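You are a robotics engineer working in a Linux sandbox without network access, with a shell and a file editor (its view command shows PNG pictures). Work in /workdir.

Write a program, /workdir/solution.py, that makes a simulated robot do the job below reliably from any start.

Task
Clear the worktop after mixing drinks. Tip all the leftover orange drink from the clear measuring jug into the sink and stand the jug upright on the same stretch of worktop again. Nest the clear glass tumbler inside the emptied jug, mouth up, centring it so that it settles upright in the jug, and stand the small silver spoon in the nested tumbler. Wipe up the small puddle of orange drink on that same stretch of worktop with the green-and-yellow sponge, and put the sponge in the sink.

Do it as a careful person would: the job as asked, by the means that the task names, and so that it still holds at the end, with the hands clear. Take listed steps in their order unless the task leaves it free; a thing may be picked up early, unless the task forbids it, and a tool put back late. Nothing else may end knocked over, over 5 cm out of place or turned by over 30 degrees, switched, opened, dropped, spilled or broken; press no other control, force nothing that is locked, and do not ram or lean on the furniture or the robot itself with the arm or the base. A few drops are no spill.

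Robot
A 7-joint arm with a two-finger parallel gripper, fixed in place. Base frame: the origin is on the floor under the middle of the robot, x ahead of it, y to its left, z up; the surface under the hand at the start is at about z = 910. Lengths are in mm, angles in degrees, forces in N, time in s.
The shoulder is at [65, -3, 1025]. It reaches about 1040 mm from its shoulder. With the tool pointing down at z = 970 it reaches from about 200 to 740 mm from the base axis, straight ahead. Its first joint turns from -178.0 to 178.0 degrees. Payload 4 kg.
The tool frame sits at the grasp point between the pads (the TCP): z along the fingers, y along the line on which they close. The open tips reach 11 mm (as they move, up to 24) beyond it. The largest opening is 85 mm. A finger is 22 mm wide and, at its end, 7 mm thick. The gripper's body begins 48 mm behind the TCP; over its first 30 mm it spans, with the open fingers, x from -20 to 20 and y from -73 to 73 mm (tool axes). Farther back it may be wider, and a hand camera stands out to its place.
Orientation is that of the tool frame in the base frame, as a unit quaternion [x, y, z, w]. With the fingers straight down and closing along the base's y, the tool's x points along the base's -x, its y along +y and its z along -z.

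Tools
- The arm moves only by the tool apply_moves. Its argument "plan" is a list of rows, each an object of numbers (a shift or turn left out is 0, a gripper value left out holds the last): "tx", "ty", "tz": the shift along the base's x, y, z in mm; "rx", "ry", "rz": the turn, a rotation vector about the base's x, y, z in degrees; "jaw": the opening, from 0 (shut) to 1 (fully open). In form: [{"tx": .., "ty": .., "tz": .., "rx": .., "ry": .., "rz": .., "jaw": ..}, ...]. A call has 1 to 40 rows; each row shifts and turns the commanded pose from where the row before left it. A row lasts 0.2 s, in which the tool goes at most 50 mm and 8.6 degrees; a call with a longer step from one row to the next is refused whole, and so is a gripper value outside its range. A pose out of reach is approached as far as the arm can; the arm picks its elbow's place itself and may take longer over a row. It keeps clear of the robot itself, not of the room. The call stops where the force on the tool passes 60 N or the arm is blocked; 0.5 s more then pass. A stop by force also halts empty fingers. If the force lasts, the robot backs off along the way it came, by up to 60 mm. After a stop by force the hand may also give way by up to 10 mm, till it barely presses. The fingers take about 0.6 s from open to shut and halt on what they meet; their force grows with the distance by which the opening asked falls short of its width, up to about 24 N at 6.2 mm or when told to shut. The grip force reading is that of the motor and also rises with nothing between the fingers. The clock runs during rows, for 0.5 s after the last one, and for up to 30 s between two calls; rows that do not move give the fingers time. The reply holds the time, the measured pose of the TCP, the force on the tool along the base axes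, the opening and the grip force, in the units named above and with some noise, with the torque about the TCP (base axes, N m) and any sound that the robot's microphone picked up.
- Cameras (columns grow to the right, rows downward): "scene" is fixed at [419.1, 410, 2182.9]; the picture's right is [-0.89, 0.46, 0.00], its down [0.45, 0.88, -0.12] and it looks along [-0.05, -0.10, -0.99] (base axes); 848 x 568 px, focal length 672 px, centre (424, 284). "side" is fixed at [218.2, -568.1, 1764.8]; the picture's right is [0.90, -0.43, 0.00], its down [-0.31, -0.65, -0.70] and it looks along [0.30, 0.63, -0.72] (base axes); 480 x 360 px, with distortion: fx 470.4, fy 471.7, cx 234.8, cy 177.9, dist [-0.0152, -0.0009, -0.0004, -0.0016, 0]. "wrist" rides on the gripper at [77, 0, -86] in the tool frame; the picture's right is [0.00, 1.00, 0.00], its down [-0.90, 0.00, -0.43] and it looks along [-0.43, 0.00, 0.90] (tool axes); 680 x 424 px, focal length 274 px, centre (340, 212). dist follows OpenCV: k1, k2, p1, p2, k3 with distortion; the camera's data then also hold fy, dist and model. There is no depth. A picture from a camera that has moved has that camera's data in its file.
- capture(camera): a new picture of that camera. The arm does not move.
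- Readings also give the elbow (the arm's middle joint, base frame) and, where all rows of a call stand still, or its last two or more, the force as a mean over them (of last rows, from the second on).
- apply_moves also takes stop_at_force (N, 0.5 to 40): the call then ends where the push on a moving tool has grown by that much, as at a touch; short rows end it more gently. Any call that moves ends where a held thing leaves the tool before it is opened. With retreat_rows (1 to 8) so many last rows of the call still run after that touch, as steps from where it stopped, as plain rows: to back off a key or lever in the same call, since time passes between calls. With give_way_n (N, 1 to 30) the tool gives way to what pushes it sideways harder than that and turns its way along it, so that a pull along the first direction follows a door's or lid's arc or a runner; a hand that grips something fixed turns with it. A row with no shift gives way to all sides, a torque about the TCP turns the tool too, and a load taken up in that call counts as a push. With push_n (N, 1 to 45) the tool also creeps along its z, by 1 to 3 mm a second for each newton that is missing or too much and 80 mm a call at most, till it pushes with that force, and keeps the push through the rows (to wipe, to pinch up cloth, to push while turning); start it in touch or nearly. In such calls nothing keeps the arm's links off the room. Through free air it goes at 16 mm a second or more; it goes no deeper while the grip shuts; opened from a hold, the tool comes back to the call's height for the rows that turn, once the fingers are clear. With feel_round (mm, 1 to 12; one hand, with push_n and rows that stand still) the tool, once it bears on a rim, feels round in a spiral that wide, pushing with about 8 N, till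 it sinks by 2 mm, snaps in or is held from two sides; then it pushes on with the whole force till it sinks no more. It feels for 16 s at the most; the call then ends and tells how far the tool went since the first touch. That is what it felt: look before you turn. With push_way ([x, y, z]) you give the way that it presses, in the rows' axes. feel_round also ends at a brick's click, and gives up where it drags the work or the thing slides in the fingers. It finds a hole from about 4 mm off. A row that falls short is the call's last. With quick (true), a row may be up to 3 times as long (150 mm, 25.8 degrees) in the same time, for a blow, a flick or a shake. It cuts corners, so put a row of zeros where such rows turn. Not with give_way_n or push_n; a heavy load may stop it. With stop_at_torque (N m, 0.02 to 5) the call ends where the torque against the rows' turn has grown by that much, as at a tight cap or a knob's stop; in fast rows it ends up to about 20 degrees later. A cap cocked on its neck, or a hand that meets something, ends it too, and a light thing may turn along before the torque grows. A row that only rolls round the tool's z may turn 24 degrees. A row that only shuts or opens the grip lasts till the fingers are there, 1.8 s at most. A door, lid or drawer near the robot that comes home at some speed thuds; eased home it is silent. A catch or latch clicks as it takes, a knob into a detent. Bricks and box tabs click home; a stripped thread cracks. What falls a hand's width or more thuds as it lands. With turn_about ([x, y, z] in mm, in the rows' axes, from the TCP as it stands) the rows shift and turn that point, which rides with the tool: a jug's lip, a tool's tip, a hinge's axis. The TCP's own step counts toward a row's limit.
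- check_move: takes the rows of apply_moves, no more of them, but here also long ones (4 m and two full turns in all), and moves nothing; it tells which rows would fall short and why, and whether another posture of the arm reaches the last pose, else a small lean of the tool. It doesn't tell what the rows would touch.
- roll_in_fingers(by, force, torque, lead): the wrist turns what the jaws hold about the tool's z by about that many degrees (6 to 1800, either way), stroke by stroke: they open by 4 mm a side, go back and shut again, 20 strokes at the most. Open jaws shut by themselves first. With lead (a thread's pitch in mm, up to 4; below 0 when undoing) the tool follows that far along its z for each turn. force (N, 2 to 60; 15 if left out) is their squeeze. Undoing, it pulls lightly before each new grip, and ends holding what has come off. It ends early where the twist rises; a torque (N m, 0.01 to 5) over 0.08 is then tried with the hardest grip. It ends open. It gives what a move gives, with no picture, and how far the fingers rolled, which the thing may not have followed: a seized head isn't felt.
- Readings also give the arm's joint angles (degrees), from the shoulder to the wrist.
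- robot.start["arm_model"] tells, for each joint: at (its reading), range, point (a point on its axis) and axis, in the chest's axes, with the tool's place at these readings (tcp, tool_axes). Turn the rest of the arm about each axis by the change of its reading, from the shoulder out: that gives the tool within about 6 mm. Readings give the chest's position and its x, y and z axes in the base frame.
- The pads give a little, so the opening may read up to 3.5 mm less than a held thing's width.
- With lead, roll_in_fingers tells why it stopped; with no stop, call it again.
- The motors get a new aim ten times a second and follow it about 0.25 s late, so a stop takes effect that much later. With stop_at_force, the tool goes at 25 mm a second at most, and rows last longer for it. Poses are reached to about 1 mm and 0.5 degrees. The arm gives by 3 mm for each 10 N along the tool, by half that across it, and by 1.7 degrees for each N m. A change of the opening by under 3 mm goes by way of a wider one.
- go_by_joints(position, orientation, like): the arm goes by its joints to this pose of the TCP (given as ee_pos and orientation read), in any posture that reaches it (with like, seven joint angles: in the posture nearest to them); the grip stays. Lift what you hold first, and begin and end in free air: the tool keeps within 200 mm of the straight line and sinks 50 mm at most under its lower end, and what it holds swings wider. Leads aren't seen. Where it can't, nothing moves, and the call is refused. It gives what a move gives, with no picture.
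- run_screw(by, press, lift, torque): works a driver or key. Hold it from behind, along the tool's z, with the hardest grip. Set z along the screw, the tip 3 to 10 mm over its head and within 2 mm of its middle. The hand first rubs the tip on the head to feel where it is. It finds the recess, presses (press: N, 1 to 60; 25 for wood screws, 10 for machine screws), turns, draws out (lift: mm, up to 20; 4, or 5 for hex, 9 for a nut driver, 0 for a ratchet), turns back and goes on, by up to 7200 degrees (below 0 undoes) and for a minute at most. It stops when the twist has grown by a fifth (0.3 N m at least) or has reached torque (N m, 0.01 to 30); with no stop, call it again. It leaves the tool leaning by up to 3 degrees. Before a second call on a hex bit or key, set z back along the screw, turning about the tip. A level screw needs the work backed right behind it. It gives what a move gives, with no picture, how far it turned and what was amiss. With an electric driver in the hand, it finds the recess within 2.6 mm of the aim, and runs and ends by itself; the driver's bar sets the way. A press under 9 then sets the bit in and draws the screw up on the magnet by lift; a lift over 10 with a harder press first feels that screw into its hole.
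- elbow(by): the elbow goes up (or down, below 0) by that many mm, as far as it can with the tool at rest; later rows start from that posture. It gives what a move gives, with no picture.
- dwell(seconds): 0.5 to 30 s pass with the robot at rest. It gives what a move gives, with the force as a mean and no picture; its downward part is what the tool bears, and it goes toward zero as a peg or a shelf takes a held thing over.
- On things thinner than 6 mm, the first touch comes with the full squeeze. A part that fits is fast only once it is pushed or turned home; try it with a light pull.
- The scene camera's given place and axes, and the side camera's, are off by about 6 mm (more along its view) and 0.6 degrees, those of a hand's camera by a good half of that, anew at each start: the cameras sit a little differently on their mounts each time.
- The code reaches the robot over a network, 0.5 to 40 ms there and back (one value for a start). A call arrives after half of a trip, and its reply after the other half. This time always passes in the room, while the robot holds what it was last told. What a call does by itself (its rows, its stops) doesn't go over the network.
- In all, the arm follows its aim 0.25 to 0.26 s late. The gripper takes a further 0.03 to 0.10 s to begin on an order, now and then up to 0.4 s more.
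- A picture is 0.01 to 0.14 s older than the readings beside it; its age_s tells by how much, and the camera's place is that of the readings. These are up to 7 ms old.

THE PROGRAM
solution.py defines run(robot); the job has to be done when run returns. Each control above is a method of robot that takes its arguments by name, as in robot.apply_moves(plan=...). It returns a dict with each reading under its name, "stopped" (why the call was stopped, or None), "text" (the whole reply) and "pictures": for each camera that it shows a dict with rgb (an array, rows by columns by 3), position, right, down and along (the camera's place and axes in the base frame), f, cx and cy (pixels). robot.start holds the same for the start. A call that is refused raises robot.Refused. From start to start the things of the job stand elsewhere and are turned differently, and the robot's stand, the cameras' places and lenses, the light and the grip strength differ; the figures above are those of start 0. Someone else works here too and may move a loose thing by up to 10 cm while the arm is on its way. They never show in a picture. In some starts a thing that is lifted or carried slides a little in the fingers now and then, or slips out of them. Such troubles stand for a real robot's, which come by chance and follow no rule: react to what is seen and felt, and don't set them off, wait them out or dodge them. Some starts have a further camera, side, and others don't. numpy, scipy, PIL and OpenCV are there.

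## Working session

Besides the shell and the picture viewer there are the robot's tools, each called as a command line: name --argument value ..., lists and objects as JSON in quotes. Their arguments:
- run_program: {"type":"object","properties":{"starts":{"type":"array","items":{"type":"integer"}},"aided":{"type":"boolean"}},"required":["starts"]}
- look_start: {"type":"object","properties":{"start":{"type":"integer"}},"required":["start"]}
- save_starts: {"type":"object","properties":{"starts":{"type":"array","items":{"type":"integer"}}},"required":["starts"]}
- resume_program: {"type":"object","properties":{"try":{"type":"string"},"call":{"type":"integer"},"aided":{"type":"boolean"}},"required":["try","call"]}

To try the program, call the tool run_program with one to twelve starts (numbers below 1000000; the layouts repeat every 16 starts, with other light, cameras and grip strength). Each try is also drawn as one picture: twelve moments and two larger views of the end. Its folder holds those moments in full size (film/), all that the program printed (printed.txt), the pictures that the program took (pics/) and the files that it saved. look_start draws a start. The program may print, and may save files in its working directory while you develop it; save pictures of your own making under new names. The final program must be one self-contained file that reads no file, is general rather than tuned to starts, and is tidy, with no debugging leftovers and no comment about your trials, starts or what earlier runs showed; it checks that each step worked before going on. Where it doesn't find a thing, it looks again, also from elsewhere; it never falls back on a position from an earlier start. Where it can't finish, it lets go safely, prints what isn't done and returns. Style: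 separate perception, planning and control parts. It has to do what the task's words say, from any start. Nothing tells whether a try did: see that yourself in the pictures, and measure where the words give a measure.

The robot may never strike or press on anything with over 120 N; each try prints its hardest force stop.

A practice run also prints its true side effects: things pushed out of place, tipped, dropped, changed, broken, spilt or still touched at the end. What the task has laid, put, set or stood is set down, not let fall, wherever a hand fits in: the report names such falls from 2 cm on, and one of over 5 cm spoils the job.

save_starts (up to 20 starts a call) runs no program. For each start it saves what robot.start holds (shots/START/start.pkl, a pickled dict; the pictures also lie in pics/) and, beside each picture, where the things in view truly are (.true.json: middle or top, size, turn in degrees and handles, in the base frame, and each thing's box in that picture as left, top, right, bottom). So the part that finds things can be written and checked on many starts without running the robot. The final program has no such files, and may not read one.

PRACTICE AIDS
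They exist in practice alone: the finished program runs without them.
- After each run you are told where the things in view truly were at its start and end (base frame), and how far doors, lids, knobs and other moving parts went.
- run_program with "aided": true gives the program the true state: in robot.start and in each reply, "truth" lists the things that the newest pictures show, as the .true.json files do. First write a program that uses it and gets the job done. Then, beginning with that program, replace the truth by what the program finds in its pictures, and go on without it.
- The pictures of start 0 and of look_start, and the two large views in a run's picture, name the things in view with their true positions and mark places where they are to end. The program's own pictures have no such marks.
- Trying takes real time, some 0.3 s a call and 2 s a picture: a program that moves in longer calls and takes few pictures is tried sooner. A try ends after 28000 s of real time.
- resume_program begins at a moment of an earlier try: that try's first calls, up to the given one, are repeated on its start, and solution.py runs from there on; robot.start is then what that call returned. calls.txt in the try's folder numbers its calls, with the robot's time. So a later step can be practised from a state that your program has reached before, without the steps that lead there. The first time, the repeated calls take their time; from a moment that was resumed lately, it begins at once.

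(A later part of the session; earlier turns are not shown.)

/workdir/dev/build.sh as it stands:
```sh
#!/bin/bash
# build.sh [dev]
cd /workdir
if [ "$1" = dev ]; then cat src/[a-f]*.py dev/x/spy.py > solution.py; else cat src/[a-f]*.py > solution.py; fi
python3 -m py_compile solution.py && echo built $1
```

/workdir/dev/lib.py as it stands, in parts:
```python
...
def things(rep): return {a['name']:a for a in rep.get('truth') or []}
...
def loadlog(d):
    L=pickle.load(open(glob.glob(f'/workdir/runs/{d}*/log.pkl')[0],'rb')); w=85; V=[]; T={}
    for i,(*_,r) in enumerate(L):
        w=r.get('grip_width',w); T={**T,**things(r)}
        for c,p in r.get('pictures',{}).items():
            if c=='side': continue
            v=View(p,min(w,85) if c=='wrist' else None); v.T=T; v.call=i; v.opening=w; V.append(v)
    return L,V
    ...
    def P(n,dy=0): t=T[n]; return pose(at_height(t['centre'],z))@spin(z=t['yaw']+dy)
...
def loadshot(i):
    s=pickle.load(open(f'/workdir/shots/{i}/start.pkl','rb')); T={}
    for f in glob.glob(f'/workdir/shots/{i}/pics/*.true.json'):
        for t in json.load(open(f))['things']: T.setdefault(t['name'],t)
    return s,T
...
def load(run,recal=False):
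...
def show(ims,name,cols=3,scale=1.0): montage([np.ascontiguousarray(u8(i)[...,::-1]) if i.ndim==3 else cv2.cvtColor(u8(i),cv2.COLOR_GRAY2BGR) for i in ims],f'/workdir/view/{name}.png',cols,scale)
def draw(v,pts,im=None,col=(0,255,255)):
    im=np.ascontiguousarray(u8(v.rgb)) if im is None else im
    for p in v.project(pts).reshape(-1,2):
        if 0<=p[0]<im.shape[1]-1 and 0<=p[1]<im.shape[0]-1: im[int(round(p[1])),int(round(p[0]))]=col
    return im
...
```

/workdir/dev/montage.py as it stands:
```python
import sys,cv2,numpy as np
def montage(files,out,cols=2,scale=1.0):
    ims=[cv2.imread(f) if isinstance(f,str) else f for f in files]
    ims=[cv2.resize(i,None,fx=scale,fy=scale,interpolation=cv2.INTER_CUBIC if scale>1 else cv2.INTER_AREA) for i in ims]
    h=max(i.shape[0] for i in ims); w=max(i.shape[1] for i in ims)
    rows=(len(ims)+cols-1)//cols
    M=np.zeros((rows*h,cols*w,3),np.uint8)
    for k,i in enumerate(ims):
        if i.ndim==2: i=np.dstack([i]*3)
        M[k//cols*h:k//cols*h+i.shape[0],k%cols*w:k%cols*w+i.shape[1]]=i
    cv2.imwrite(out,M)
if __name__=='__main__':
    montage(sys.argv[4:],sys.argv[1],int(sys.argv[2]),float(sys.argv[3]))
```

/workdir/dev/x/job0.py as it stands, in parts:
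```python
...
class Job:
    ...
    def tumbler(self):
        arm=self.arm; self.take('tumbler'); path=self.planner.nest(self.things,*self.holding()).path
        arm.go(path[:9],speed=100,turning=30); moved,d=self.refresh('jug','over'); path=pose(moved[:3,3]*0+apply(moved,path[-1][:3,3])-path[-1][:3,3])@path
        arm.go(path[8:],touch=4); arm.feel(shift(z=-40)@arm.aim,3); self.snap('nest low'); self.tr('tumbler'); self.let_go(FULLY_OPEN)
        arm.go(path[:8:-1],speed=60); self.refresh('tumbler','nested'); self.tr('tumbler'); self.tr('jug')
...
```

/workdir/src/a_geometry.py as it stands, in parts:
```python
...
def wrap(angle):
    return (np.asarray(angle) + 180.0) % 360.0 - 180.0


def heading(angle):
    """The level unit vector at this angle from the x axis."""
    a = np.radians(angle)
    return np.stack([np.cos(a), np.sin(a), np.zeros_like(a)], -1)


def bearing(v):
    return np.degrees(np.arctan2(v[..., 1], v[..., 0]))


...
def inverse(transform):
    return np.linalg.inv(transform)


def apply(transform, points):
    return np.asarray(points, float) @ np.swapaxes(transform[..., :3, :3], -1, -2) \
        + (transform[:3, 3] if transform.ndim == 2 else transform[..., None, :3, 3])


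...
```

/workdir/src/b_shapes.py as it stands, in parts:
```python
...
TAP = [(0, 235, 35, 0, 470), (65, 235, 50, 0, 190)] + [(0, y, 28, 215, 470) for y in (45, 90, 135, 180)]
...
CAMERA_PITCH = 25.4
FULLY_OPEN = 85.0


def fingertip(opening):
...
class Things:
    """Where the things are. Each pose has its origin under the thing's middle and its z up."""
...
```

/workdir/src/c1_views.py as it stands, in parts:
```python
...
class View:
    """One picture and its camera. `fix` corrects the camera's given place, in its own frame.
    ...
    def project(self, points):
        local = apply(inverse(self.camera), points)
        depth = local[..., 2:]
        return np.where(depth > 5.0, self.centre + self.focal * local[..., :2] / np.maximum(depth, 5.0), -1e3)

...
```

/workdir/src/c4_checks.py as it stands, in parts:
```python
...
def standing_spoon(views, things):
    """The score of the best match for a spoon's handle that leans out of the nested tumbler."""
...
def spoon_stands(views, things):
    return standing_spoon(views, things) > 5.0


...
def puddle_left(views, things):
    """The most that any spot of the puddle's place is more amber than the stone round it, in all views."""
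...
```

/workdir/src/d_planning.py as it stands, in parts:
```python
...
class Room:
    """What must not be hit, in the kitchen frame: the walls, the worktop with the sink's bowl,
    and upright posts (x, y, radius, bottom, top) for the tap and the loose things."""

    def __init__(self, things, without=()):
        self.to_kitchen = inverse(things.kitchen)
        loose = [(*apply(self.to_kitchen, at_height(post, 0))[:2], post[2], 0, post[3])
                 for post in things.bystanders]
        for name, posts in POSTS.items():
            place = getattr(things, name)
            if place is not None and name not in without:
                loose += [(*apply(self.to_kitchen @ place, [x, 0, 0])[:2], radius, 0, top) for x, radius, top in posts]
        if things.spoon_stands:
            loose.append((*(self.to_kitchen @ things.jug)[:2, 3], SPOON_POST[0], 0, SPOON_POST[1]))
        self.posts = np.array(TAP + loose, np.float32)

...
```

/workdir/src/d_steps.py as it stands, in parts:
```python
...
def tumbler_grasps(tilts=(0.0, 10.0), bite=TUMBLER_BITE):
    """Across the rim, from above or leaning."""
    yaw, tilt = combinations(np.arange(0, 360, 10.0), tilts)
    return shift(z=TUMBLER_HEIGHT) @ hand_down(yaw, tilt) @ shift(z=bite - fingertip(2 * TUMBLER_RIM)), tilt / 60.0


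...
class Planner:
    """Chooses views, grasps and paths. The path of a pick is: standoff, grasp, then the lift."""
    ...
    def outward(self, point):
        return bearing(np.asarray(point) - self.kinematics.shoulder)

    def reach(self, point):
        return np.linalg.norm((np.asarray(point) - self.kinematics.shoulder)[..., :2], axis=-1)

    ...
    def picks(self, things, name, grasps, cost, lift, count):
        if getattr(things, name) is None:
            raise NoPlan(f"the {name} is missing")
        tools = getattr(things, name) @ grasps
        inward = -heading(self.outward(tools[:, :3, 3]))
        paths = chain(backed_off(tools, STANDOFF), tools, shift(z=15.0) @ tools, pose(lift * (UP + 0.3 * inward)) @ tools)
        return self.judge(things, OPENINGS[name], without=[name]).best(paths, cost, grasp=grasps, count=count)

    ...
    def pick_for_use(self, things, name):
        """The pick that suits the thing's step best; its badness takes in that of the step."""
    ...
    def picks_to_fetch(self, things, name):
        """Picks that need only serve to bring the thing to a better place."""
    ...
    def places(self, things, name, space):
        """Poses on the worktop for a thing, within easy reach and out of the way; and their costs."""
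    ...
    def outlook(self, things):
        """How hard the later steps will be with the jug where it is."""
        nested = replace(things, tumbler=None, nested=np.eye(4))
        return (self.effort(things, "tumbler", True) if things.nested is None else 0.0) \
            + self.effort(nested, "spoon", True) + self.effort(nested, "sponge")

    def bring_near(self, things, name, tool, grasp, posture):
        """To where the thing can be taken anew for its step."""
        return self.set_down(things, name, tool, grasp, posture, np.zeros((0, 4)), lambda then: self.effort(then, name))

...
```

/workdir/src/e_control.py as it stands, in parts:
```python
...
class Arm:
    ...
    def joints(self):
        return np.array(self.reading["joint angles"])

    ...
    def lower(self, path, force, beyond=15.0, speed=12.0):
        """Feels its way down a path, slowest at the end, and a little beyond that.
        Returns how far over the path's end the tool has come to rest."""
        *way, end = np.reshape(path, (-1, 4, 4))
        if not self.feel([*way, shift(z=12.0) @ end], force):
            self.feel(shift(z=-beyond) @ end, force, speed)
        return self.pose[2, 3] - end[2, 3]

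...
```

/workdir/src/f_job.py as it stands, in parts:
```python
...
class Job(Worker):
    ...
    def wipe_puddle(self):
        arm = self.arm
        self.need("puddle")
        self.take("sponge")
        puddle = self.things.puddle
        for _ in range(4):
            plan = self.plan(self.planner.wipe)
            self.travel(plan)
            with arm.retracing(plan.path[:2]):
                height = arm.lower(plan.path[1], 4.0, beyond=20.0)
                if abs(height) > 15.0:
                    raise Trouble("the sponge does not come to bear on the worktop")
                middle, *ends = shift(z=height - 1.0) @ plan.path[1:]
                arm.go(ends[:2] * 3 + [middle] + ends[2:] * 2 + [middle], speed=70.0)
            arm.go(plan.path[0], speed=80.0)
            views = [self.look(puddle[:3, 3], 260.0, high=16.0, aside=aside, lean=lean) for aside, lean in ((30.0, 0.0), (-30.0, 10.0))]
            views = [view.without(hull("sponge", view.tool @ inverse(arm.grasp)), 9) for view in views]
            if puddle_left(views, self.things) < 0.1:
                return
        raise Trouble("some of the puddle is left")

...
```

View /workdir/runs/012_start35/film.png

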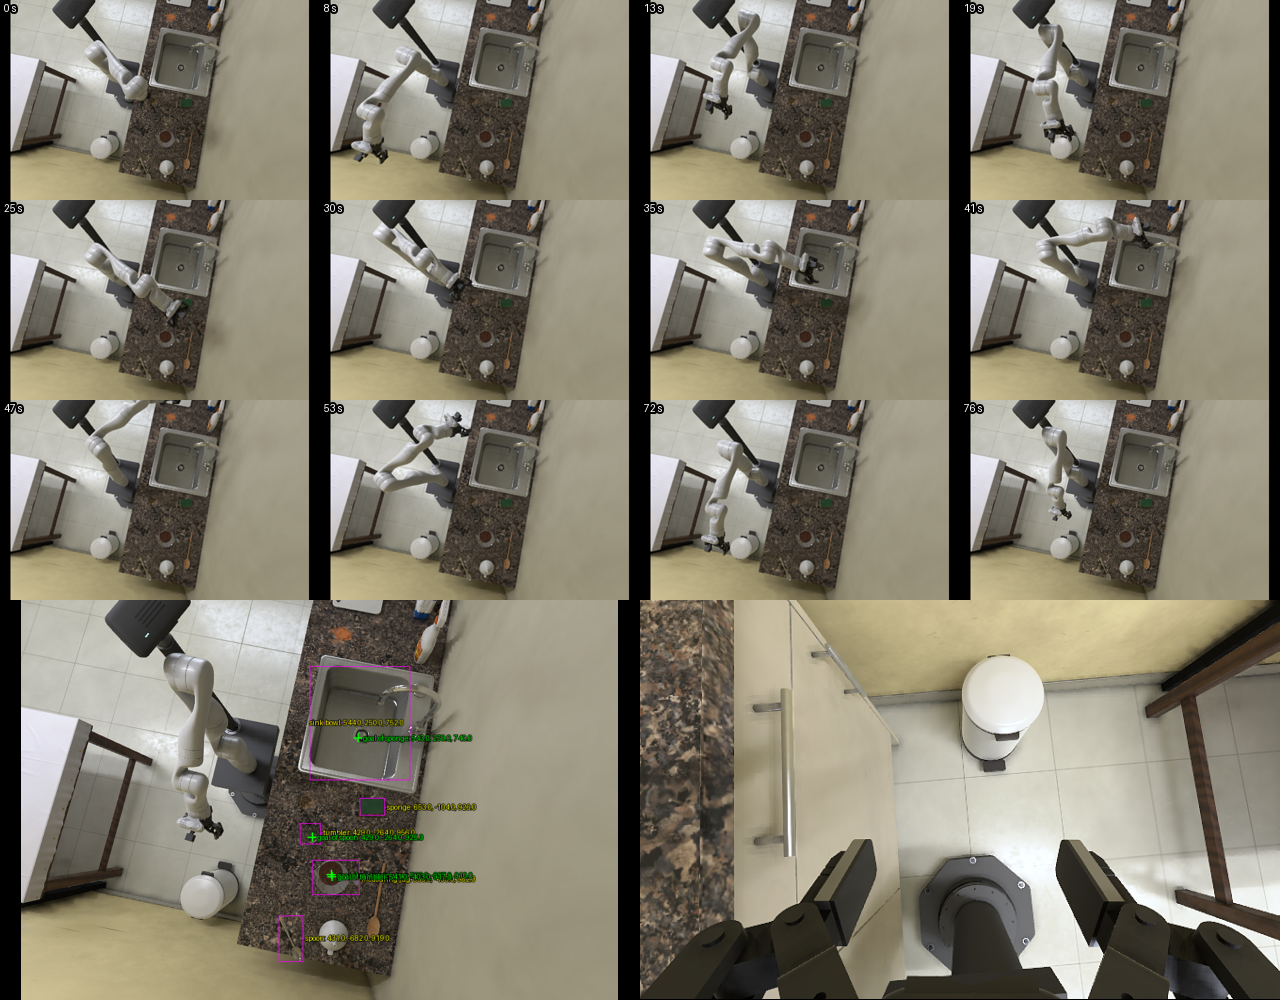

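```bash
cd /workdir && cat > dev/r3.py <<'EOF'
from lib import *
import sys
x,y,z0,z1=map(float,sys.argv[1:5]); ims=[]
for i in (0,1,2,3,5,7,9,12,13):
    s,T=loadshot(i); v=View(s['pictures']['scene'])
    im=draw(v,np.array([[x,y,z] for z in np.arange(z0,z1,10.)]))
    for z in range(800,1900,100):
        p=v.project(np.array([x,y,z])); cv2.putText(im,str(z//100),(int(p[0]),int(p[1])),0,0.4,(255,0,0),1)
    ims.append(im)
show(ims,'a',3,0.7)
EOF
timeout 300 python3 dev/r3.py -50 130 700 1800
```

```text
(no output)
```

View /workdir/view/a.png

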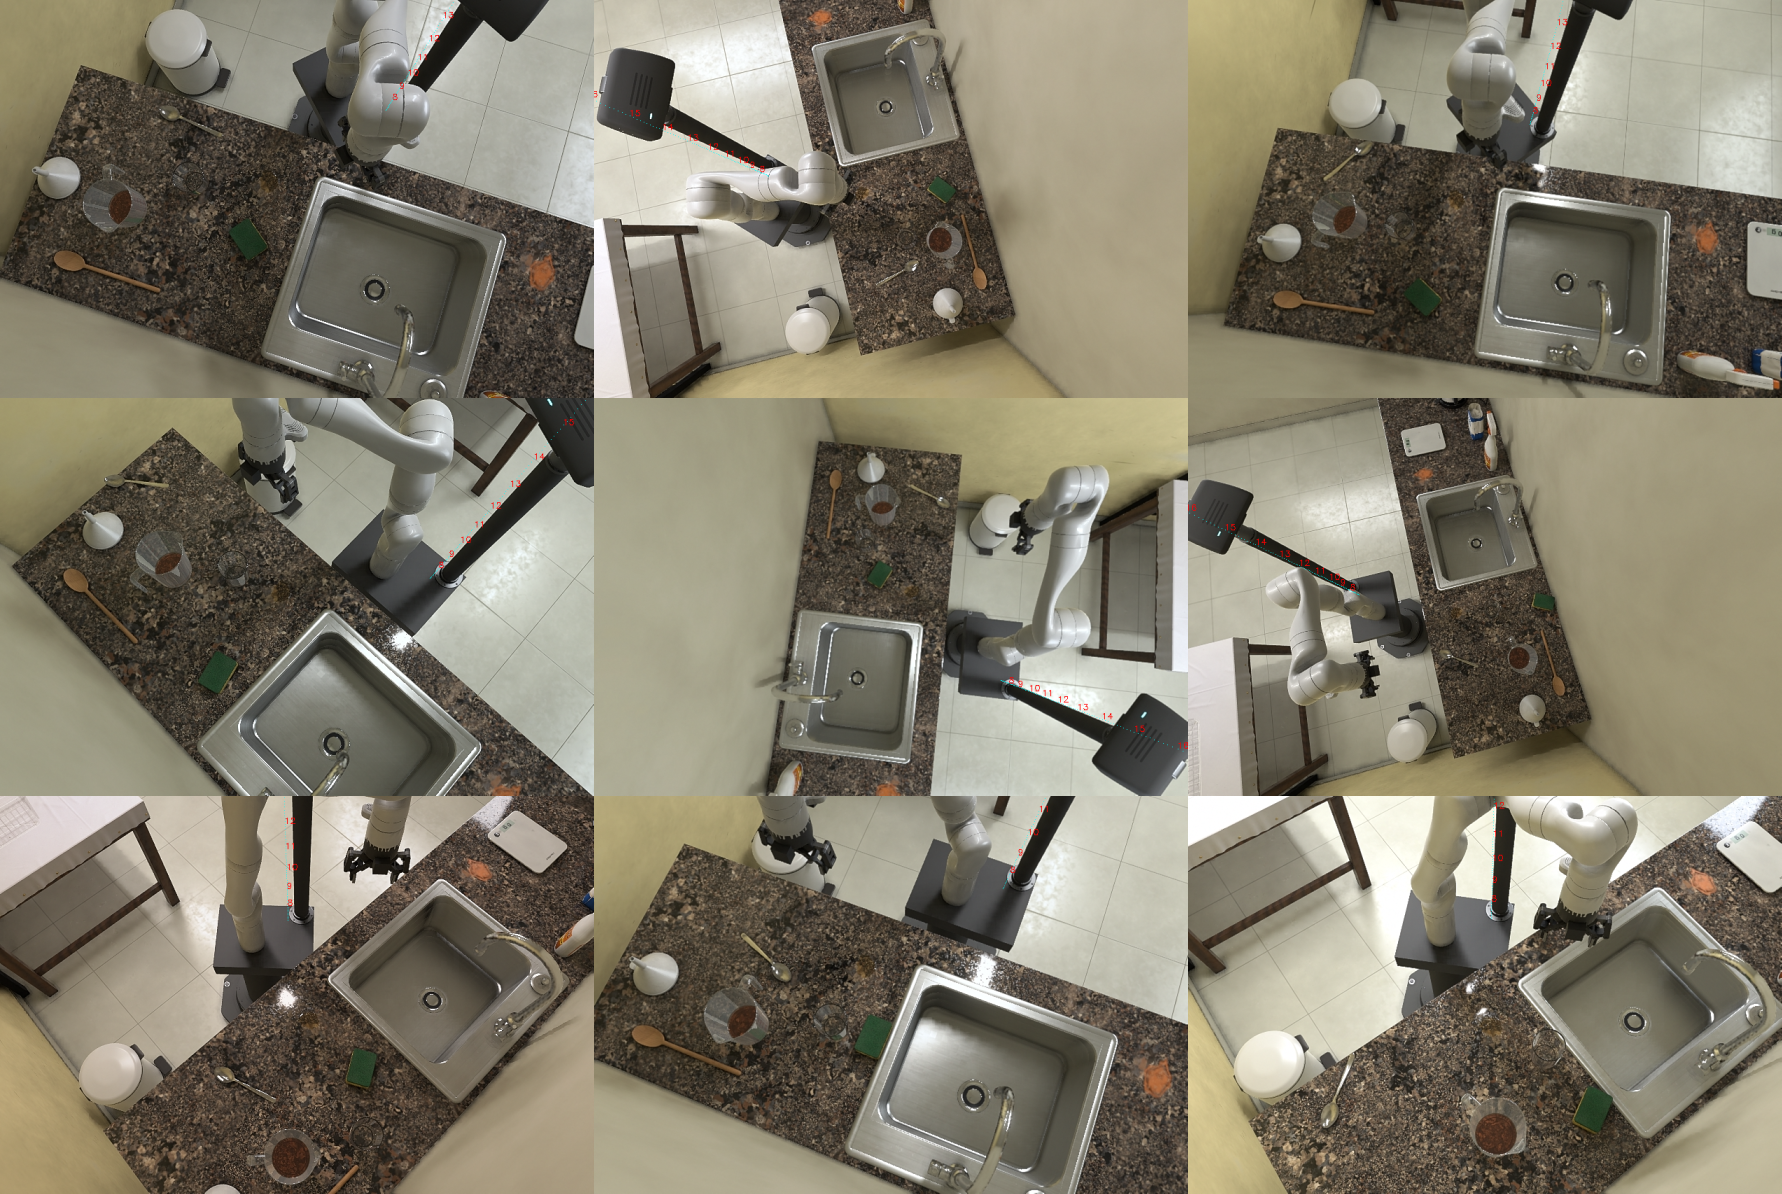

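```bash
cd /workdir && cat > dev/r3.py <<'EOF'
from lib import *
import sys
x,y=map(float,sys.argv[1:3]); ims=[]
for i in (0,1,3,5,7,13):
    s,T=loadshot(i); v=View(s['pictures']['scene'])
    im=draw(v,np.array([[x,y,z] for z in np.arange(740,1440,10.)]))
    for z in (1440,1500,1560): im=draw(v,np.array([x,y,z])+60*heading(np.arange(0,360,4.)),im,(255,z-1400,0))
    ims.append(im)
show(ims,'a',3,0.7)
EOF
timeout 300 python3 dev/r3.py -65 155
```

```text
(no output)
```

View /workdir/view/a.png

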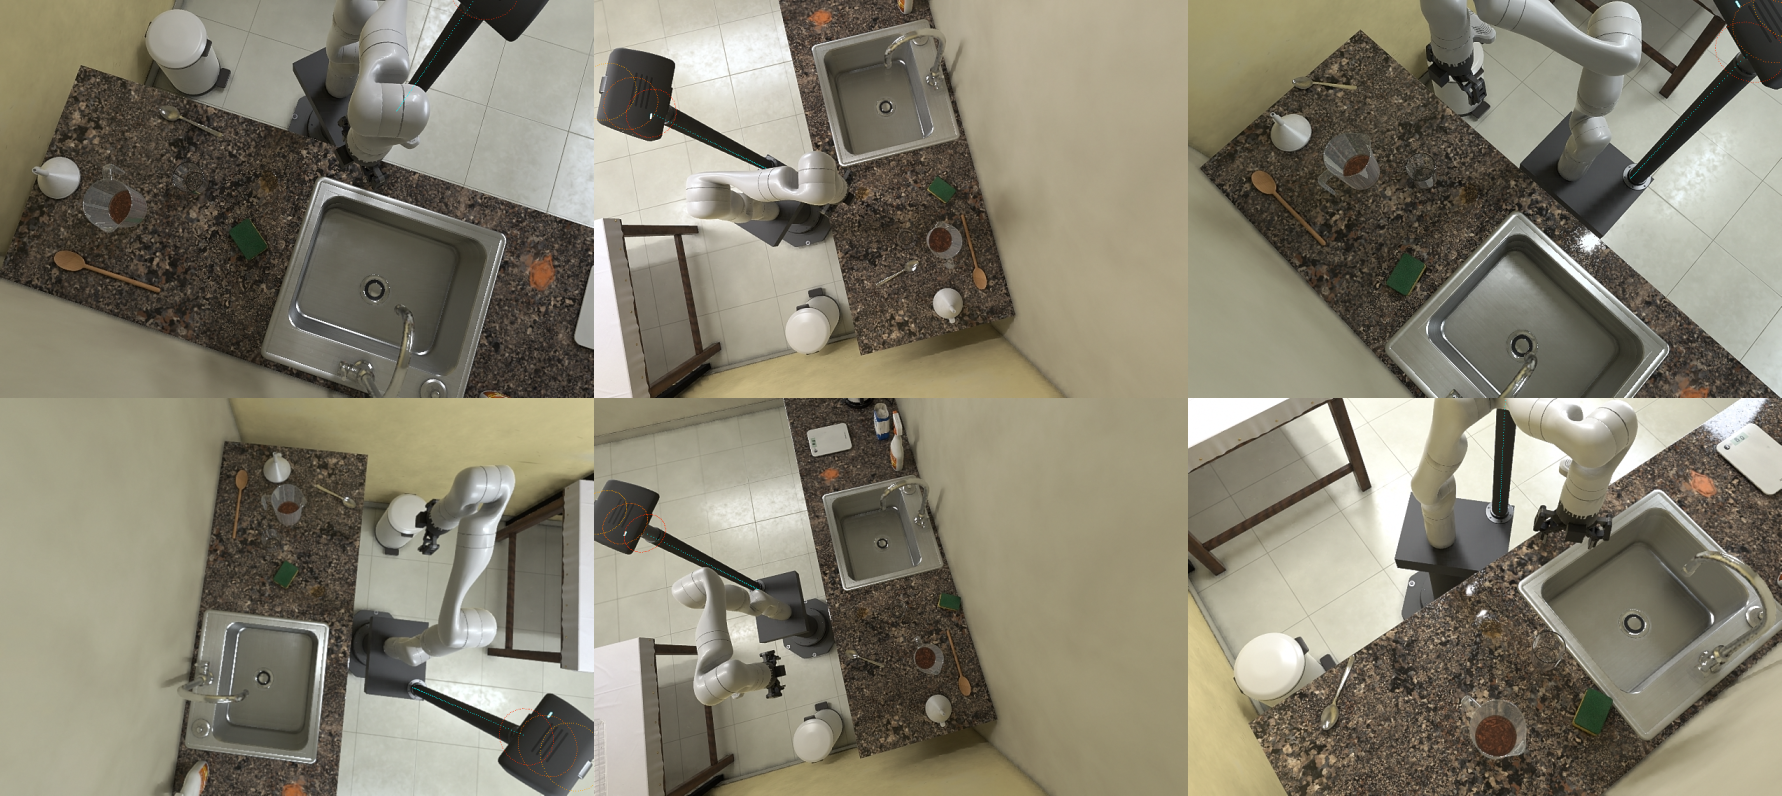

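```bash
cd /workdir && python3 - <<'EOF'
import re
def sub(f,a,b):
    s=open(f).read(); assert s.count(a)==1,(f,a,s.count(a)); open(f,'w').write(s.replace(a,b))
sub('src/b_shapes.py','FULLY_OPEN = 85.0\n','FULLY_OPEN = 85.0\nMAST = [(-65, 155, 25, 700, 1700), (-65, 155, 90, 1475, 1700)]     # on the robot\'s stand, in the base frame\n')
sub('src/d_planning.py','for the tap and the loose things."""','for the tap, the mast and the loose things."""')
sub('src/d_planning.py','        self.posts = np.array(TAP + loose, np.float32)','''        mast = [(*apply(self.to_kitchen, [x, y, 0])[:2], radius, bottom - things.level, top - things.level)
                for x, y, radius, bottom, top in MAST]
        self.posts = np.array(TAP + mast + loose, np.float32)''')
sub('src/f_job.py','puddle_left(views, self.things) < 0.1:','puddle_left(views, self.things) < 0.14:')
sub('src/c4_checks.py','return standing_spoon(views, things) > 5.0','return standing_spoon(views, things) > 5.8')
EOF
cat dev/tplan.py | head -60; timeout 560 python3 dev/tplan.py 2>&1 | tail -40 | cut -c1-220
```

```text
from lib import *
def desc(G): z=G[:3,2]; return 't%.0f'%np.degrees(np.arccos(min(1,-z[2])))
def sim(s,th,verbose=True):
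    P=Planner(s); K=inverse(th.kitchen); out=[]; step='jug'; t0=time.time()
    def take(name):
        nonlocal th
        for n in range(3):
            pick,direct=P.pick(th,name,2.0 if n==0 else 99)
            if direct: out.append('%s b%.1f %s'%(name,pick.badness,desc(pick.grasp))); return pick
            sd=P.bring_near(th,name,pick.path[-1],pick.grasp,pick.joints[-1]); th=replace(th,**{name:sd.path[-1]@inverse(pick.grasp)})
            out.append('FETCH b%.1f %s b%.1f %s'%(pick.badness,desc(pick.grasp),sd.badness,apply(K,getattr(th,name)[:3,3])[:2].round()))
        raise NoPlan('loop')
    try:
        pick=take('jug'); G=pick.grasp; pl=P.pour(th,*gather([pick])); step='stand'
        sd=P.stand_jug(th,'jug',pl.path[9],G,pl.joints[9]); th=replace(th,jug=sd.path[-1]@inverse(G)); out.append('stand b%.1f %s r%.0f'%(sd.badness,apply(K,th.jug[:3,3])[:2].round(),P.reach(th.jug[:3,3]))); step='tumbler'
        pick=take('tumbler'); th=replace(th,tumbler=None,nested=np.eye(4)); step='spoon'
        pick=take('spoon'); pl=P.stand(th,*gather([pick])); r=P.route(th,pick.joints[-1],pl.joints[0],12,'spoon',pick.grasp); out.append(desc(pl.path[0])); th=replace(th,spoon=None,spoon_stands=True); step='sponge'
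        pick=take('sponge'); G=pick.grasp; w=P.wipe(th,*gather([pick])); step='sink'; sk=P.into_sink(th,G,w.joints[-1])
        r=P.route(th,pick.joints[-1],w.joints[0],50,'sponge',G); [P.view(th,'sponge',G,th.puddle[:3,3],260.,high=16.,aside=a,lean=l) for a,l in((30.,0.),(-30.,10.))]; P.view(th,None,G,apply(th.kitchen,[0,-40,-170]),420.); r2=P.route(th,w.joints[-1],sk.joints[0],50,'sponge',G); step=None
    except NoPlan as e: out.append(f'FAIL at {step}: {e}')
    if verbose or step: print(' | '.join(out),'t%.0f'%(time.time()-t0))
    return step
if __name__=='__main__':
    for i in map(int,sys.argv[1:]) if sys.argv[1:] else range(16):
        s,T=loadshot(i); print(i,end=' '); sim(s,true_things(T))
0 jug b0.6 t30 | stand b1.7 [ 708. -146.] r579 | tumbler b0.5 t0 | spoon b0.2 t10 | t60 | sponge b0.0 t0 t1
1 jug b0.8 t30 | stand b1.1 [ 588. -206.] r464 | tumbler b0.4 t0 | spoon b0.2 t10 | t60 | sponge b0.3 t20 t2
2 jug b0.8 t15 | stand b0.6 [ 628. -186.] r463 | tumbler b0.0 t0 | spoon b0.2 t10 | t60 | sponge b0.2 t20 t2
3 jug b0.7 t15 | stand b0.8 [ 668. -166.] r525 | tumbler b0.0 t0 | spoon b0.3 t20 | t50 | sponge b0.0 t0 t1
4 jug b1.0 t30 | stand b3.8 [368.  34.] r544 | tumbler b0.3 t10 | FETCH b0.4 t10 b0.5 [ 628. -246.] | spoon b0.2 t10 | t60 | sponge b0.0 t0 t3
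5 jug b0.9 t30 | stand b3.0 [ 588. -166.] r534 | tumbler b0.3 t10 | FETCH b0.3 t7 b0.8 [ 388. -246.] | spoon b0.2 t10 | t60 | sponge b0.0 t0 t2
6 jug b0.4 t15 | stand b3.4 [ 708. -206.] r573 | FETCH b0.3 t20 b0.7 [348. -66.] | tumbler b0.5 t0 | spoon b0.2 t10 | t60 | sponge b0.7 t40 t3
7 jug b0.6 t30 | stand b4.9 [ 768. -226.] r629 | tumbler b1.2 t0 | spoon b0.6 t10 | t60 | sponge b0.7 t30 t2
8 jug b0.9 t30 | stand b2.9 [ 588. -206.] r524 | FETCH b0.6 t37 b0.2 [328. -86.] | tumbler b0.0 t0 | spoon b0.3 t20 | t50 | sponge b0.0 t0 t3
9 jug b0.7 t40 | stand b3.3 [ 788. -206.] r603 | FETCH b0.3 t20 b0.5 [ 548. -206.] | tumbler b0.5 t0 | spoon b0.2 t10 | t60 | sponge b0.0 t0 t3
10 jug b1.3 t30 | stand b2.1 [ 648. -226.] r520 | tumbler b0.1 t0 | spoon b1.4 t24 | t51 | sponge b0.1 t10 t3
11 jug b0.5 t30 | stand b0.6 [ 588. -206.] r477 | tumbler b0.0 t0 | spoon b0.2 t10 | t60 | sponge b0.1 t10 t2
12 jug b0.7 t30 | stand b1.2 [ 588. -206.] r470 | tumbler b0.1 t0 | spoon b0.5 t20 | t50 | sponge b0.0 t0 t2
13 jug b0.7 t4 | stand b0.7 [ 608. -146.] r513 | tumbler b0.0 t0 | spoon b0.2 t10 | t60 | sponge b0.2 t20 t2
14 jug b1.1 t30 | stand b2.8 [ 568. -106.] r566 | FETCH b0.5 t30 b0.9 [ 468. -226.] | tumbler b0.5 t0 | spoon b0.2 t10 | t60 | sponge b0.2 t20 t3
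15 jug b1.3 t15 | stand b3.0 [348.  14.] r567 | FETCH b0.3 t20 b0.8 [ 488. -186.] | tumbler b0.5 t0 | spoon b0.2 t10 | t60 | sponge b0.6 t0 t3
```

```bash
cd /workdir && dev/build.sh dev
```

```text
built dev
```

run_program --starts '[36,37,38,39,40,41]' --aided true

```text
start 36: the program ran to its end; ended at 382 s after 174 calls; force stops 0; side effects: none; picture: runs/013_start36/film.png
truly, at the start (base frame, mm): sponge middle [399.0, -347.0, 926.0]; sink bowl inside top [543.0, 200.0, 740.0], turned -90.0 degrees; measuring jug middle [606.0, -542.0, 982.0], turned 9.0 degrees; sink bowl middle [544.0, 200.0, 752.0], turned -90.0 degrees; right sink unit worktop top [538.0, -447.0, 910.0], turned -90.0 degrees; tumbler middle [620.0, -344.0, 956.0], turned 129.0 degrees; spoon middle [391.0, -611.0, 919.0], turned 82.0 degrees
truly, at the end (base frame, mm): sponge middle [506.0, 91.0, 756.0]; sink bowl inside top [543.0, 200.0, 740.0], turned -90.0 degrees; measuring jug middle [596.0, -154.0, 982.0], turned 49.0 degrees; sink bowl middle [544.0, 200.0, 752.0], turned -90.0 degrees; right sink unit worktop top [538.0, -447.0, 910.0], turned -90.0 degrees; tumbler middle [586.0, -167.0, 960.0], turned 130.0 degrees; spoon middle [606.0, -162.0, 1006.0], turned -164.0 degrees; tap spout middle [700.0, 200.0, 1182.0], turned to 0.0 degrees (shut 0.0, open 60.0); tap lever middle [778.0, 140.0, 982.0], turned to -0.0 degrees (shut 0.0, open 40.0); plug middle [772.0, 390.0, 926.0], turned -90.0 degrees
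truly, parts that move: tap spout turns from 0 (shut) to 60 (open) degrees: 0 at the start, 0 to 0 on the way, 0 at the end; tap lever turns from 0 (shut) to 40 (open) degrees: -0 at the start, -0 to -0 on the way, -0 at the end
undone [] clock 382.1 real 867

start 37: the program ran to its end; ended at 400 s after 178 calls; force stops 0; side effects: none; picture: runs/013_start37/film.png
truly, at the start (base frame, mm): sponge middle [565.0, -242.0, 926.0]; sink bowl inside top [593.0, 200.0, 740.0], turned -90.0 degrees; measuring jug middle [598.0, -503.0, 982.0], turned -1.0 degrees; sink bowl middle [595.0, 200.0, 752.0], turned -90.0 degrees; right sink unit worktop top [588.0, -448.0, 910.0], turned -90.0 degrees; tumbler middle [634.0, -364.0, 956.0], turned -170.0 degrees; spoon middle [397.0, -599.0, 919.0], turned 155.0 degrees
truly, at the end (base frame, mm): sponge middle [561.0, 88.0, 756.0]; sink bowl inside top [593.0, 200.0, 740.0], turned -90.0 degrees; measuring jug middle [440.0, -384.0, 982.0], turned 12.0 degrees; sink bowl middle [595.0, 200.0, 752.0], turned -90.0 degrees; right sink unit worktop top [588.0, -448.0, 910.0], turned -90.0 degrees; tumbler middle [424.0, -386.0, 960.0], turned -178.0 degrees; spoon middle [444.0, -393.0, 1006.0], turned 167.0 degrees; tap spout middle [750.0, 200.0, 1182.0], turned to 0.0 degrees (shut 0.0, open 60.0); tap lever middle [828.0, 140.0, 982.0], turned to -0.0 degrees (shut 0.0, open 40.0); plug middle [822.0, 390.0, 926.0], turned -90.0 degrees
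truly, parts that move: sink unit cupboard drawer slides from 0 (shut) to 475 (open) mm: 0 at the start, 0 to 0 on the way, 0 at the end; tap spout turns from 0 (shut) to 60 (open) degrees: 0 at the start, 0 to 0 on the way, 0 at the end; spray bottle trigger turns from 0 (shut) to 20 (open) degrees: -0 at the start, -0 to -0 on the way, -0 at the end; tap lever turns from 0 (shut) to 40 (open) degrees: -0 at the start, -0 to -0 on the way, -0 at the end; right sink unit sink cupboard door turns from 0 (shut) to 94 (open) degrees: 0 at the start, 0 to 0 on the way, 0 at the end
undone [] clock 400.0 real 883

start 38: the program ran to its end; ended at 355 s after 171 calls; force stops 0; side effects: none; picture: runs/013_start38/film.png
truly, at the start (base frame, mm): sponge middle [815.0, 455.0, 926.0]; sink bowl inside top [278.0, 631.0, 740.0], turned -45.0 degrees; measuring jug middle [758.0, 152.0, 982.0], turned 90.0 degrees; sink bowl middle [279.0, 633.0, 752.0], turned -45.0 degrees; right sink unit worktop top [732.0, 170.0, 910.0], turned -45.0 degrees; tumbler middle [595.0, 471.0, 956.0], turned 2.0 degrees; spoon middle [486.0, 100.0, 919.0], turned -153.0 degrees
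truly, at the end (base frame, mm): sponge middle [332.0, 529.0, 756.0]; sink bowl inside top [278.0, 631.0, 740.0], turned -45.0 degrees; measuring jug middle [635.0, 4.0, 982.0], turned 93.0 degrees; sink bowl middle [279.0, 633.0, 752.0], turned -45.0 degrees; right sink unit worktop top [732.0, 170.0, 910.0], turned -45.0 degrees; tumbler middle [636.0, -14.0, 960.0], turned -2.0 degrees; spoon middle [649.0, 4.0, 1006.0], turned -119.0 degrees; tap spout middle [389.0, 743.0, 1182.0], turned to 0.0 degrees (shut 0.0, open 60.0); tap lever middle [486.0, 755.0, 982.0], turned to -0.0 degrees (shut 0.0, open 40.0); plug middle [305.0, 928.0, 926.0], turned -45.0 degrees
truly, parts that move: sink unit cupboard drawer slides from 0 (shut) to 475 (open) mm: 0 at the start, 0 to 0 on the way, 0 at the end; tap spout turns from 0 (shut) to 60 (open) degrees: 0 at the start, 0 to 0 on the way, 0 at the end; tap lever turns from 0 (shut) to 40 (open) degrees: -0 at the start, -0 to -0 on the way, -0 at the end
undone [] clock 355.2 real 813

start 39: the program ran to its end; ended at 741 s after 327 calls; force stops 0; side effects: none; picture: runs/013_start39/film.png
truly, at the start (base frame, mm): sponge middle [894.0, -197.0, 926.0]; sink bowl inside top [643.0, 250.0, 740.0], turned -90.0 degrees; measuring jug middle [706.0, -402.0, 982.0], turned 104.0 degrees; sink bowl middle [645.0, 250.0, 752.0], turned -90.0 degrees; right sink unit worktop top [638.0, -398.0, 910.0], turned -90.0 degrees; tumbler middle [645.0, -175.0, 956.0], turned 166.0 degrees; spoon middle [444.0, -352.0, 919.0], turned 145.0 degrees
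truly, at the end (base frame, mm): sponge middle [644.0, 141.0, 756.0]; sink bowl inside top [643.0, 250.0, 740.0], turned -90.0 degrees; measuring jug middle [432.0, -506.0, 982.0], turned 35.0 degrees; sink bowl middle [645.0, 250.0, 752.0], turned -90.0 degrees; right sink unit worktop top [638.0, -398.0, 910.0], turned -90.0 degrees; tumbler middle [418.0, -514.0, 960.0], turned 110.0 degrees; spoon middle [439.0, -514.0, 1006.0], turned 179.0 degrees; tap spout middle [800.0, 250.0, 1182.0], turned to 0.0 degrees (shut 0.0, open 60.0); tap lever middle [878.0, 190.0, 982.0], turned to -0.0 degrees (shut 0.0, open 40.0); plug middle [872.0, 440.0, 926.0], turned -90.0 degrees
truly, parts that move: sink unit cupboard drawer slides from 0 (shut) to 475 (open) mm: 0 at the start, 0 to 0 on the way, 0 at the end; tap spout turns from 0 (shut) to 60 (open) degrees: 0 at the start, 0 to 0 on the way, 0 at the end; tap lever turns from 0 (shut) to 40 (open) degrees: -0 at the start, -0 to -0 on the way, -0 at the end; right sink unit sink cupboard door turns from 0 (shut) to 94 (open) degrees: 0 at the start, 0 to 0 on the way, 0 at the end
Trouble: the hand cannot get at the tumbler
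Trouble: the hand cannot get at the tumbler
Trouble: the hand cannot get at the tumbler
Trouble: the hand cannot get at the tumbler
undone [] clock 740.9 real 1465

start 40: the program ran to its end; ended at 351 s after 169 calls; force stops 0; side effects: none; picture: runs/013_start40/film.png
truly, at the start (base frame, mm): sponge middle [630.0, 216.0, 926.0]; sink bowl inside top [313.0, 596.0, 740.0], turned -45.0 degrees; measuring jug middle [794.0, 156.0, 982.0], turned -60.0 degrees; sink bowl middle [314.0, 597.0, 752.0], turned -45.0 degrees; right sink unit worktop top [768.0, 135.0, 910.0], turned -45.0 degrees; tumbler middle [779.0, 452.0, 956.0], turned -157.0 degrees; spoon middle [745.0, -204.0, 919.0], turned -84.0 degrees
truly, at the end (base frame, mm): sponge middle [363.0, 490.0, 756.0]; sink bowl inside top [313.0, 596.0, 740.0], turned -45.0 degrees; measuring jug middle [595.0, 18.0, 982.0], turned -56.0 degrees; sink bowl middle [314.0, 597.0, 752.0], turned -45.0 degrees; right sink unit worktop top [768.0, 135.0, 910.0], turned -45.0 degrees; tumbler middle [583.0, 29.0, 960.0], turned -152.0 degrees; spoon middle [605.0, 25.0, 1006.0], turned 168.0 degrees; tap spout middle [424.0, 707.0, 1182.0], turned to 0.0 degrees (shut 0.0, open 60.0); tap lever middle [522.0, 720.0, 982.0], turned to -0.0 degrees (shut 0.0, open 40.0); plug middle [341.0, 892.0, 926.0], turned -45.0 degrees
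truly, parts that move: sink unit cupboard drawer slides from 0 (shut) to 475 (open) mm: 0 at the start, 0 to 0 on the way, 0 at the end; tap spout turns from 0 (shut) to 60 (open) degrees: 0 at the start, 0 to 0 on the way, 0 at the end; tap lever turns from 0 (shut) to 40 (open) degrees: -0 at the start, -0 to -0 on the way, -0 at the end; right sink unit sink cupboard door turns from 0 (shut) to 94 (open) degrees: 0 at the start, 0 to 0 on the way, 0 at the end
undone [] clock 351.1 real 783

start 41: the program ran to its end; ended at 373 s after 172 calls; force stops 0; side effects: none; picture: runs/013_start41/film.png
truly, at the start (base frame, mm): sponge middle [542.0, 350.0, 926.0]; sink bowl inside top [242.0, 596.0, 740.0], turned -45.0 degrees; measuring jug middle [779.0, 152.0, 982.0], turned -82.0 degrees; sink bowl middle [243.0, 597.0, 752.0], turned -45.0 degrees; right sink unit worktop top [697.0, 135.0, 910.0], turned -45.0 degrees; tumbler middle [718.0, 352.0, 956.0], turned -52.0 degrees; spoon middle [597.0, 34.0, 919.0], turned -115.0 degrees
truly, at the end (base frame, mm): sponge middle [297.0, 495.0, 756.0]; sink bowl inside top [242.0, 596.0, 740.0], turned -45.0 degrees; measuring jug middle [661.0, -122.0, 982.0], turned -74.0 degrees; sink bowl middle [243.0, 597.0, 752.0], turned -45.0 degrees; right sink unit worktop top [697.0, 135.0, 910.0], turned -45.0 degrees; tumbler middle [657.0, -109.0, 960.0], turned -42.0 degrees; spoon middle [675.0, -118.0, 1007.0], turned 150.0 degrees; tap spout middle [353.0, 707.0, 1182.0], turned to 0.0 degrees (shut 0.0, open 60.0); tap lever middle [451.0, 720.0, 982.0], turned to -0.0 degrees (shut 0.0, open 40.0); plug middle [270.0, 892.0, 926.0], turned -45.0 degrees
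truly, parts that move: sink unit cupboard drawer slides from 0 (shut) to 475 (open) mm: 0 at the start, 0 to 0 on the way, 0 at the end; tap spout turns from 0 (shut) to 60 (open) degrees: 0 at the start, 0 to 0 on the way, 0 at the end; tap lever turns from 0 (shut) to 40 (open) degrees: -0 at the start, -0 to -0 on the way, -0 at the end
undone [] clock 373.3 real 813
```

```bash
cd /workdir && cat > dev/digest.py <<'EOF'
import sys,re,glob
for r in sys.argv[1:]:
    f=sorted(glob.glob(f'/workdir/runs/*start{r}/dev.txt'))[-1]; L=open(f).read().split('\n'); S={}
    print('==',r); n=0
    for i,l in enumerate(L):
        m=re.match(r'(\d+) ',l)
        if m: n=int(m.group(1))
        m=re.match(r'   # find (\w+) (n\d) score ([\d.]+) at \[(.*?)\] (?:err \[(.*?)\] yaw (\S+))?',l)
        if m:
            e=[float(x) for x in (m.group(5) or '0 0 0').split()]; bad=(e[0]**2+e[1]**2)**.5>3.5 or (m.group(1) in('jug','spoon') and abs(float(m.group(6) or 0))>6)
            S.setdefault(m.group(1)+m.group(2),[]).append('%.0f%s'%(float(m.group(3)),'!(%.0f,%.0f,%s°)'%(e[0],e[1],m.group(6)) if bad else ''))
        m=re.match(r'   # find_in_hand (\w+) score (\S+) apart (\S+)',l)
        if m: S.setdefault('H'+m.group(1),[]).append('%.0f/%.0f'%(float(m.group(2)),float(m.group(3))))
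        m=re.match(r'   # (drink_left|standing_spoon|puddle_left) (\S+)',l)
        if m: S.setdefault(m.group(1),[]).append(m.group(2))
        if l.startswith('!!!') or 'sound' in l.lower(): print('  ',n,l[:230])
        m=re.match(r'   MOVED (.*?) \[(.*?)\] -> \[(.*?)\](.*)',l)
        if m:
            a,b=[[float(x) for x in m.group(k).split(',')] for k in (2,3)]
            if ((a[0]-b[0])**2+(a[1]-b[1])**2)**.5>6 or a[2]-b[2]>26: print('  ',n,l.strip())
    print('   '+' | '.join(k+' '+' '.join(v) for k,v in S.items()))
EOF
python3 dev/digest.py 36 37 38 39 40 41
```

```text
== 36
   174 !!! undone [] clock 382.1 real 867
   jugn6 35 | tumblern6 34 | spoonn6 45 | spongen6 26 | jugn1 13 12 16 11 16 13 | Hjug 15/12 16/16 11/25 16/18 | drink_left 0.038 | tumblern1 16 18 20 21 | Htumbler 22/3 23/8 | standing_spoon 4.771 11.860 | spoonn1 21 20 21 19 17 | Hspoon 8/14 9/20 8/13 8/4 7/5 | spongen1 12 13 16 | puddle_left 0.208 0.070
== 37
   178 !!! undone [] clock 400.0 real 883
   jugn6 36 | tumblern6 35 | spoonn6 40 | spongen6 25 | jugn1 13 14 14!(-1,-3,-7°) 12 18 15 | Hjug 16/9 14/12 9/15 14/14 | drink_left 0.009 | tumblern1 13 17 19 20 | Htumbler 22/3 23/6 | standing_spoon 4.765 13.038 | spoonn1 15 12!(-8,2,1°) 18 19 16 | Hspoon 5/20 5/18 7/7 6/7 | spongen1 13 13!(-2,-4,64°) 15 | puddle_left 0.255 0.070
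== 38
   171 !!! undone [] clock 355.2 real 813
   jugn6 37 | tumblern6 34 | spoonn6 35 | spongen6 23!(-2,-6,56°) | jugn1 16 15 15 14 17 15 | Hjug 14/17 15/12 11/10 11/11 | drink_left 0.024 | tumblern1 17 16 18 16 16 20 20 | Htumbler 16/7 17/4 18/7 21/7 | standing_spoon 2.803 11.532 | spoonn1 15 13!(-5,-1,-0°) | Hspoon 5/37 5/36 | spongen1 13 13 15 | puddle_left 0.207 0.071
== 39
   72 !!! Trouble: the hand cannot get at the tumbler
   110 !!! Trouble: the hand cannot get at the tumbler
   146 !!! Trouble: the hand cannot get at the tumbler
   183 !!! Trouble: the hand cannot get at the tumbler
   327 !!! undone [] clock 740.9 real 1465
   jugn6 36 26 26 31 26 | tumblern6 26 31 23 29 32 | spoonn6 44 40 43 30 40 | spongen6 23!(-5,2,-27°) 24!(-5,2,-28°) 18!(-0,5,-28°) 22!(-4,2,-28°) 23!(-4,5,-28°) | jugn1 14 13 12 13 13 14 12 13 11 11 11 11 12 13 11 13 12 14 14 18 15 | Hjug 14/13 15/20 15/2 10/25 14/12 8/15 8/12 10/10 10/6 10/5 10/8 10/10 10/6 8/11 8/17 | drink_left 0.033 | tumblern1 16 13 19 19 | Htumbler 19/6 20/4 | standing_spoon 4.721 11.903 | spoonn1 13!(-5,3,1°) 11 | Hspoon 5/13 5/17 | spongen1 13 14 16 | puddle_left 0.226 0.100
== 40
   169 !!! undone [] clock 351.1 real 783
   jugn6 41 | tumblern6 29 | spoonn6 33 | spongen6 31 | jugn1 13 14 15 13 14 14 | Hjug 16/10 17/11 13/11 13/8 | drink_left -0.001 | tumblern1 20 16 22 16 13 19 21 | Htumbler 19/7 21/5 22/5 24/7 | standing_spoon 4.689 14.204 | spoonn1 18 14 | Hspoon 5/19 5/6 | spongen1 14 14 16 | puddle_left 0.191 0.090
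== 41
   172 !!! undone [] clock 373.3 real 813
   jugn6 39 | tumblern6 34 | spoonn6 41 | spongen6 24 | jugn1 15 14 16 14 17 14 | Hjug 16/9 14/17 10/16 15/13 | drink_left 0.028 | tumblern1 17 14 16 15 10 19 20 | Htumbler 14/4 18/6 19/6 25/7 | standing_spoon 3.384 14.426 | spoonn1 19 18 | Hspoon 7/3 8/6 | spongen1 13 13 16 | puddle_left 0.243 0.085
```

```bash
cd /workdir && cat > dev/r4.py <<'EOF'
from lib import *
import traceback
R=load('start39'); L=R.L; P=Planner(L[0][2])
last=None
for i,(n,k,r) in enumerate(L[1:],1):
    if k['things'] and k['things']['jug'] is not None and ('let_go' in k['tag'] and n=='dwell'):
        th=Things(**L[i+3][1]['things']); Ki=inverse(th.kitchen)
        print(i,k['tag'],'jug',apply(Ki,th.jug[:3,3]),'r%.0f'%P.reach(th.jug[:3,3]),'yaw-out %.0f'%wrap(bearing(th.jug[:3,0])-P.outward(th.jug[:3,3])),'tumbler',th.tumbler is not None and (apply(Ki,th.tumbler[:3,3]),P.reach(th.tumbler[:3,3])))
        if th.tumbler is None: continue
        for f,nm in ((lambda:P.picks(th,'tumbler',*tumbler_grasps(),25.,16)[0].badness,'picks'),(lambda:P.pick_for_use(th,'tumbler').badness,'use'),(lambda:P.picks_to_fetch(th,'tumbler')[0].badness,'fetch'),(lambda:P.pick(th,'tumbler',2.)[1],'pick'),(lambda:P.outlook(th),'outlook')):
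            try: print('   ',nm,f())
            except NoPlan as e: print('   ',nm,e)
        try:
            pick=P.picks_to_fetch(th,'tumbler')[0]; print('   places',len(P.places(th,'tumbler',np.zeros((0,4)))[0])); pl=P.bring_near(th,'tumbler',pick.path[-1],pick.grasp,pick.joints[-1]); print('   near',pl.badness,apply(Ki,pl.path[-1][:3,3]))
        except NoPlan as e: print('   near',e)
EOF
timeout 500 python3 dev/r4.py
```

```text
48 stand_jug/move_jug/put/let_go/set_fingers/rest jug [ 772.  -204.3    0. ] r643 yaw-out -90 tumbler (array([425.8,   3.3,   0. ]), np.float64(610.2922998747114))
    picks 0.0
    use nothing within reach
    fetch 0.0
    pick the hand cannot get at the tumbler
    outlook 2.3753181441188524
   places 400
   near 10.072237896354148 [ 508.  -146.    83.4]
70 nest_tumbler/take_for_jug/move_jug/put/let_go/set_fingers/rest jug [ 767.2 -205.4    0. ] r638 yaw-out -90 tumbler (array([425.8,   3.3,   0. ]), np.float64(610.2922998747114))
    picks 0.0
    use nothing within reach
    fetch 0.0
    pick the hand cannot get at the tumbler
    outlook 2.5177444336146757
   places 400
   near 10.072237896354148 [ 508.  -146.    83.4]
108 nest_tumbler/take_for_jug/move_jug/put/let_go/set_fingers/rest jug [ 765.6 -207.2    0. ] r637 yaw-out -90 tumbler (array([426.5,   2.2,   0. ]), np.float64(610.1139099650305))
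    picks 0.0
    use nothing within reach
    fetch 0.0
    pick the hand cannot get at the tumbler
    outlook 2.544587601431272
   places 400
   near 10.07165358163687 [ 508.  -146.    83.4]
144 nest_tumbler/take_for_jug/move_jug/put/let_go/set_fingers/rest jug [ 765.5 -206.     0. ] r636 yaw-out -90 tumbler (array([424.5,   5.9,   0. ]), np.float64(611.2073469030646))
    picks 0.0
    use nothing within reach
    fetch 0.0
    pick the hand cannot get at the tumbler
    outlook 2.6861368809688573
   places 400
   near 10.075220482518736 [ 508.  -146.    83.4]
181 nest_tumbler/take_for_jug/move_jug/put/let_go/set_fingers/rest jug [ 764.9 -205.5    0. ] r637 yaw-out -90 tumbler (array([425.8,   3.3,   0. ]), np.float64(610.2009065925101))
    picks 0.0
    use nothing within reach
    fetch 0.0
    pick the hand cannot get at the tumbler
    outlook 2.553875539150511
   places 400
   near 10.07273862997989 [ 508.  -146.    83.4]
222 nest_tumbler/take_for_jug/move_jug/put/let_go/set_fingers/rest jug [ 767.  -226.7    0. ] r628 yaw-out -90 tumbler (array([425.5,   1.8,   0. ]), np.float64(610.2511488610891))
    picks 0.0
    use 1.0152467458708507
    fetch 0.0
    pick True
    outlook 2.128475005905484
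   places 400
   near 1.079923604813959 [ 508.  -146.    83.4]
244 nest_tumbler/let_go/set_fingers/rest jug [ 764.2 -225.1    0. ] r626 yaw-out -90 tumbler False
274 stand_spoon/stand_spoon/let_go/set_fingers/rest jug [ 764.2 -225.1    0. ] r626 yaw-out -90 tumbler False
321 lay_sponge_in_sink/let_go/set_fingers/rest jug [ 764.7 -225.4    0. ] r626 yaw-out -90 tumbler False
```

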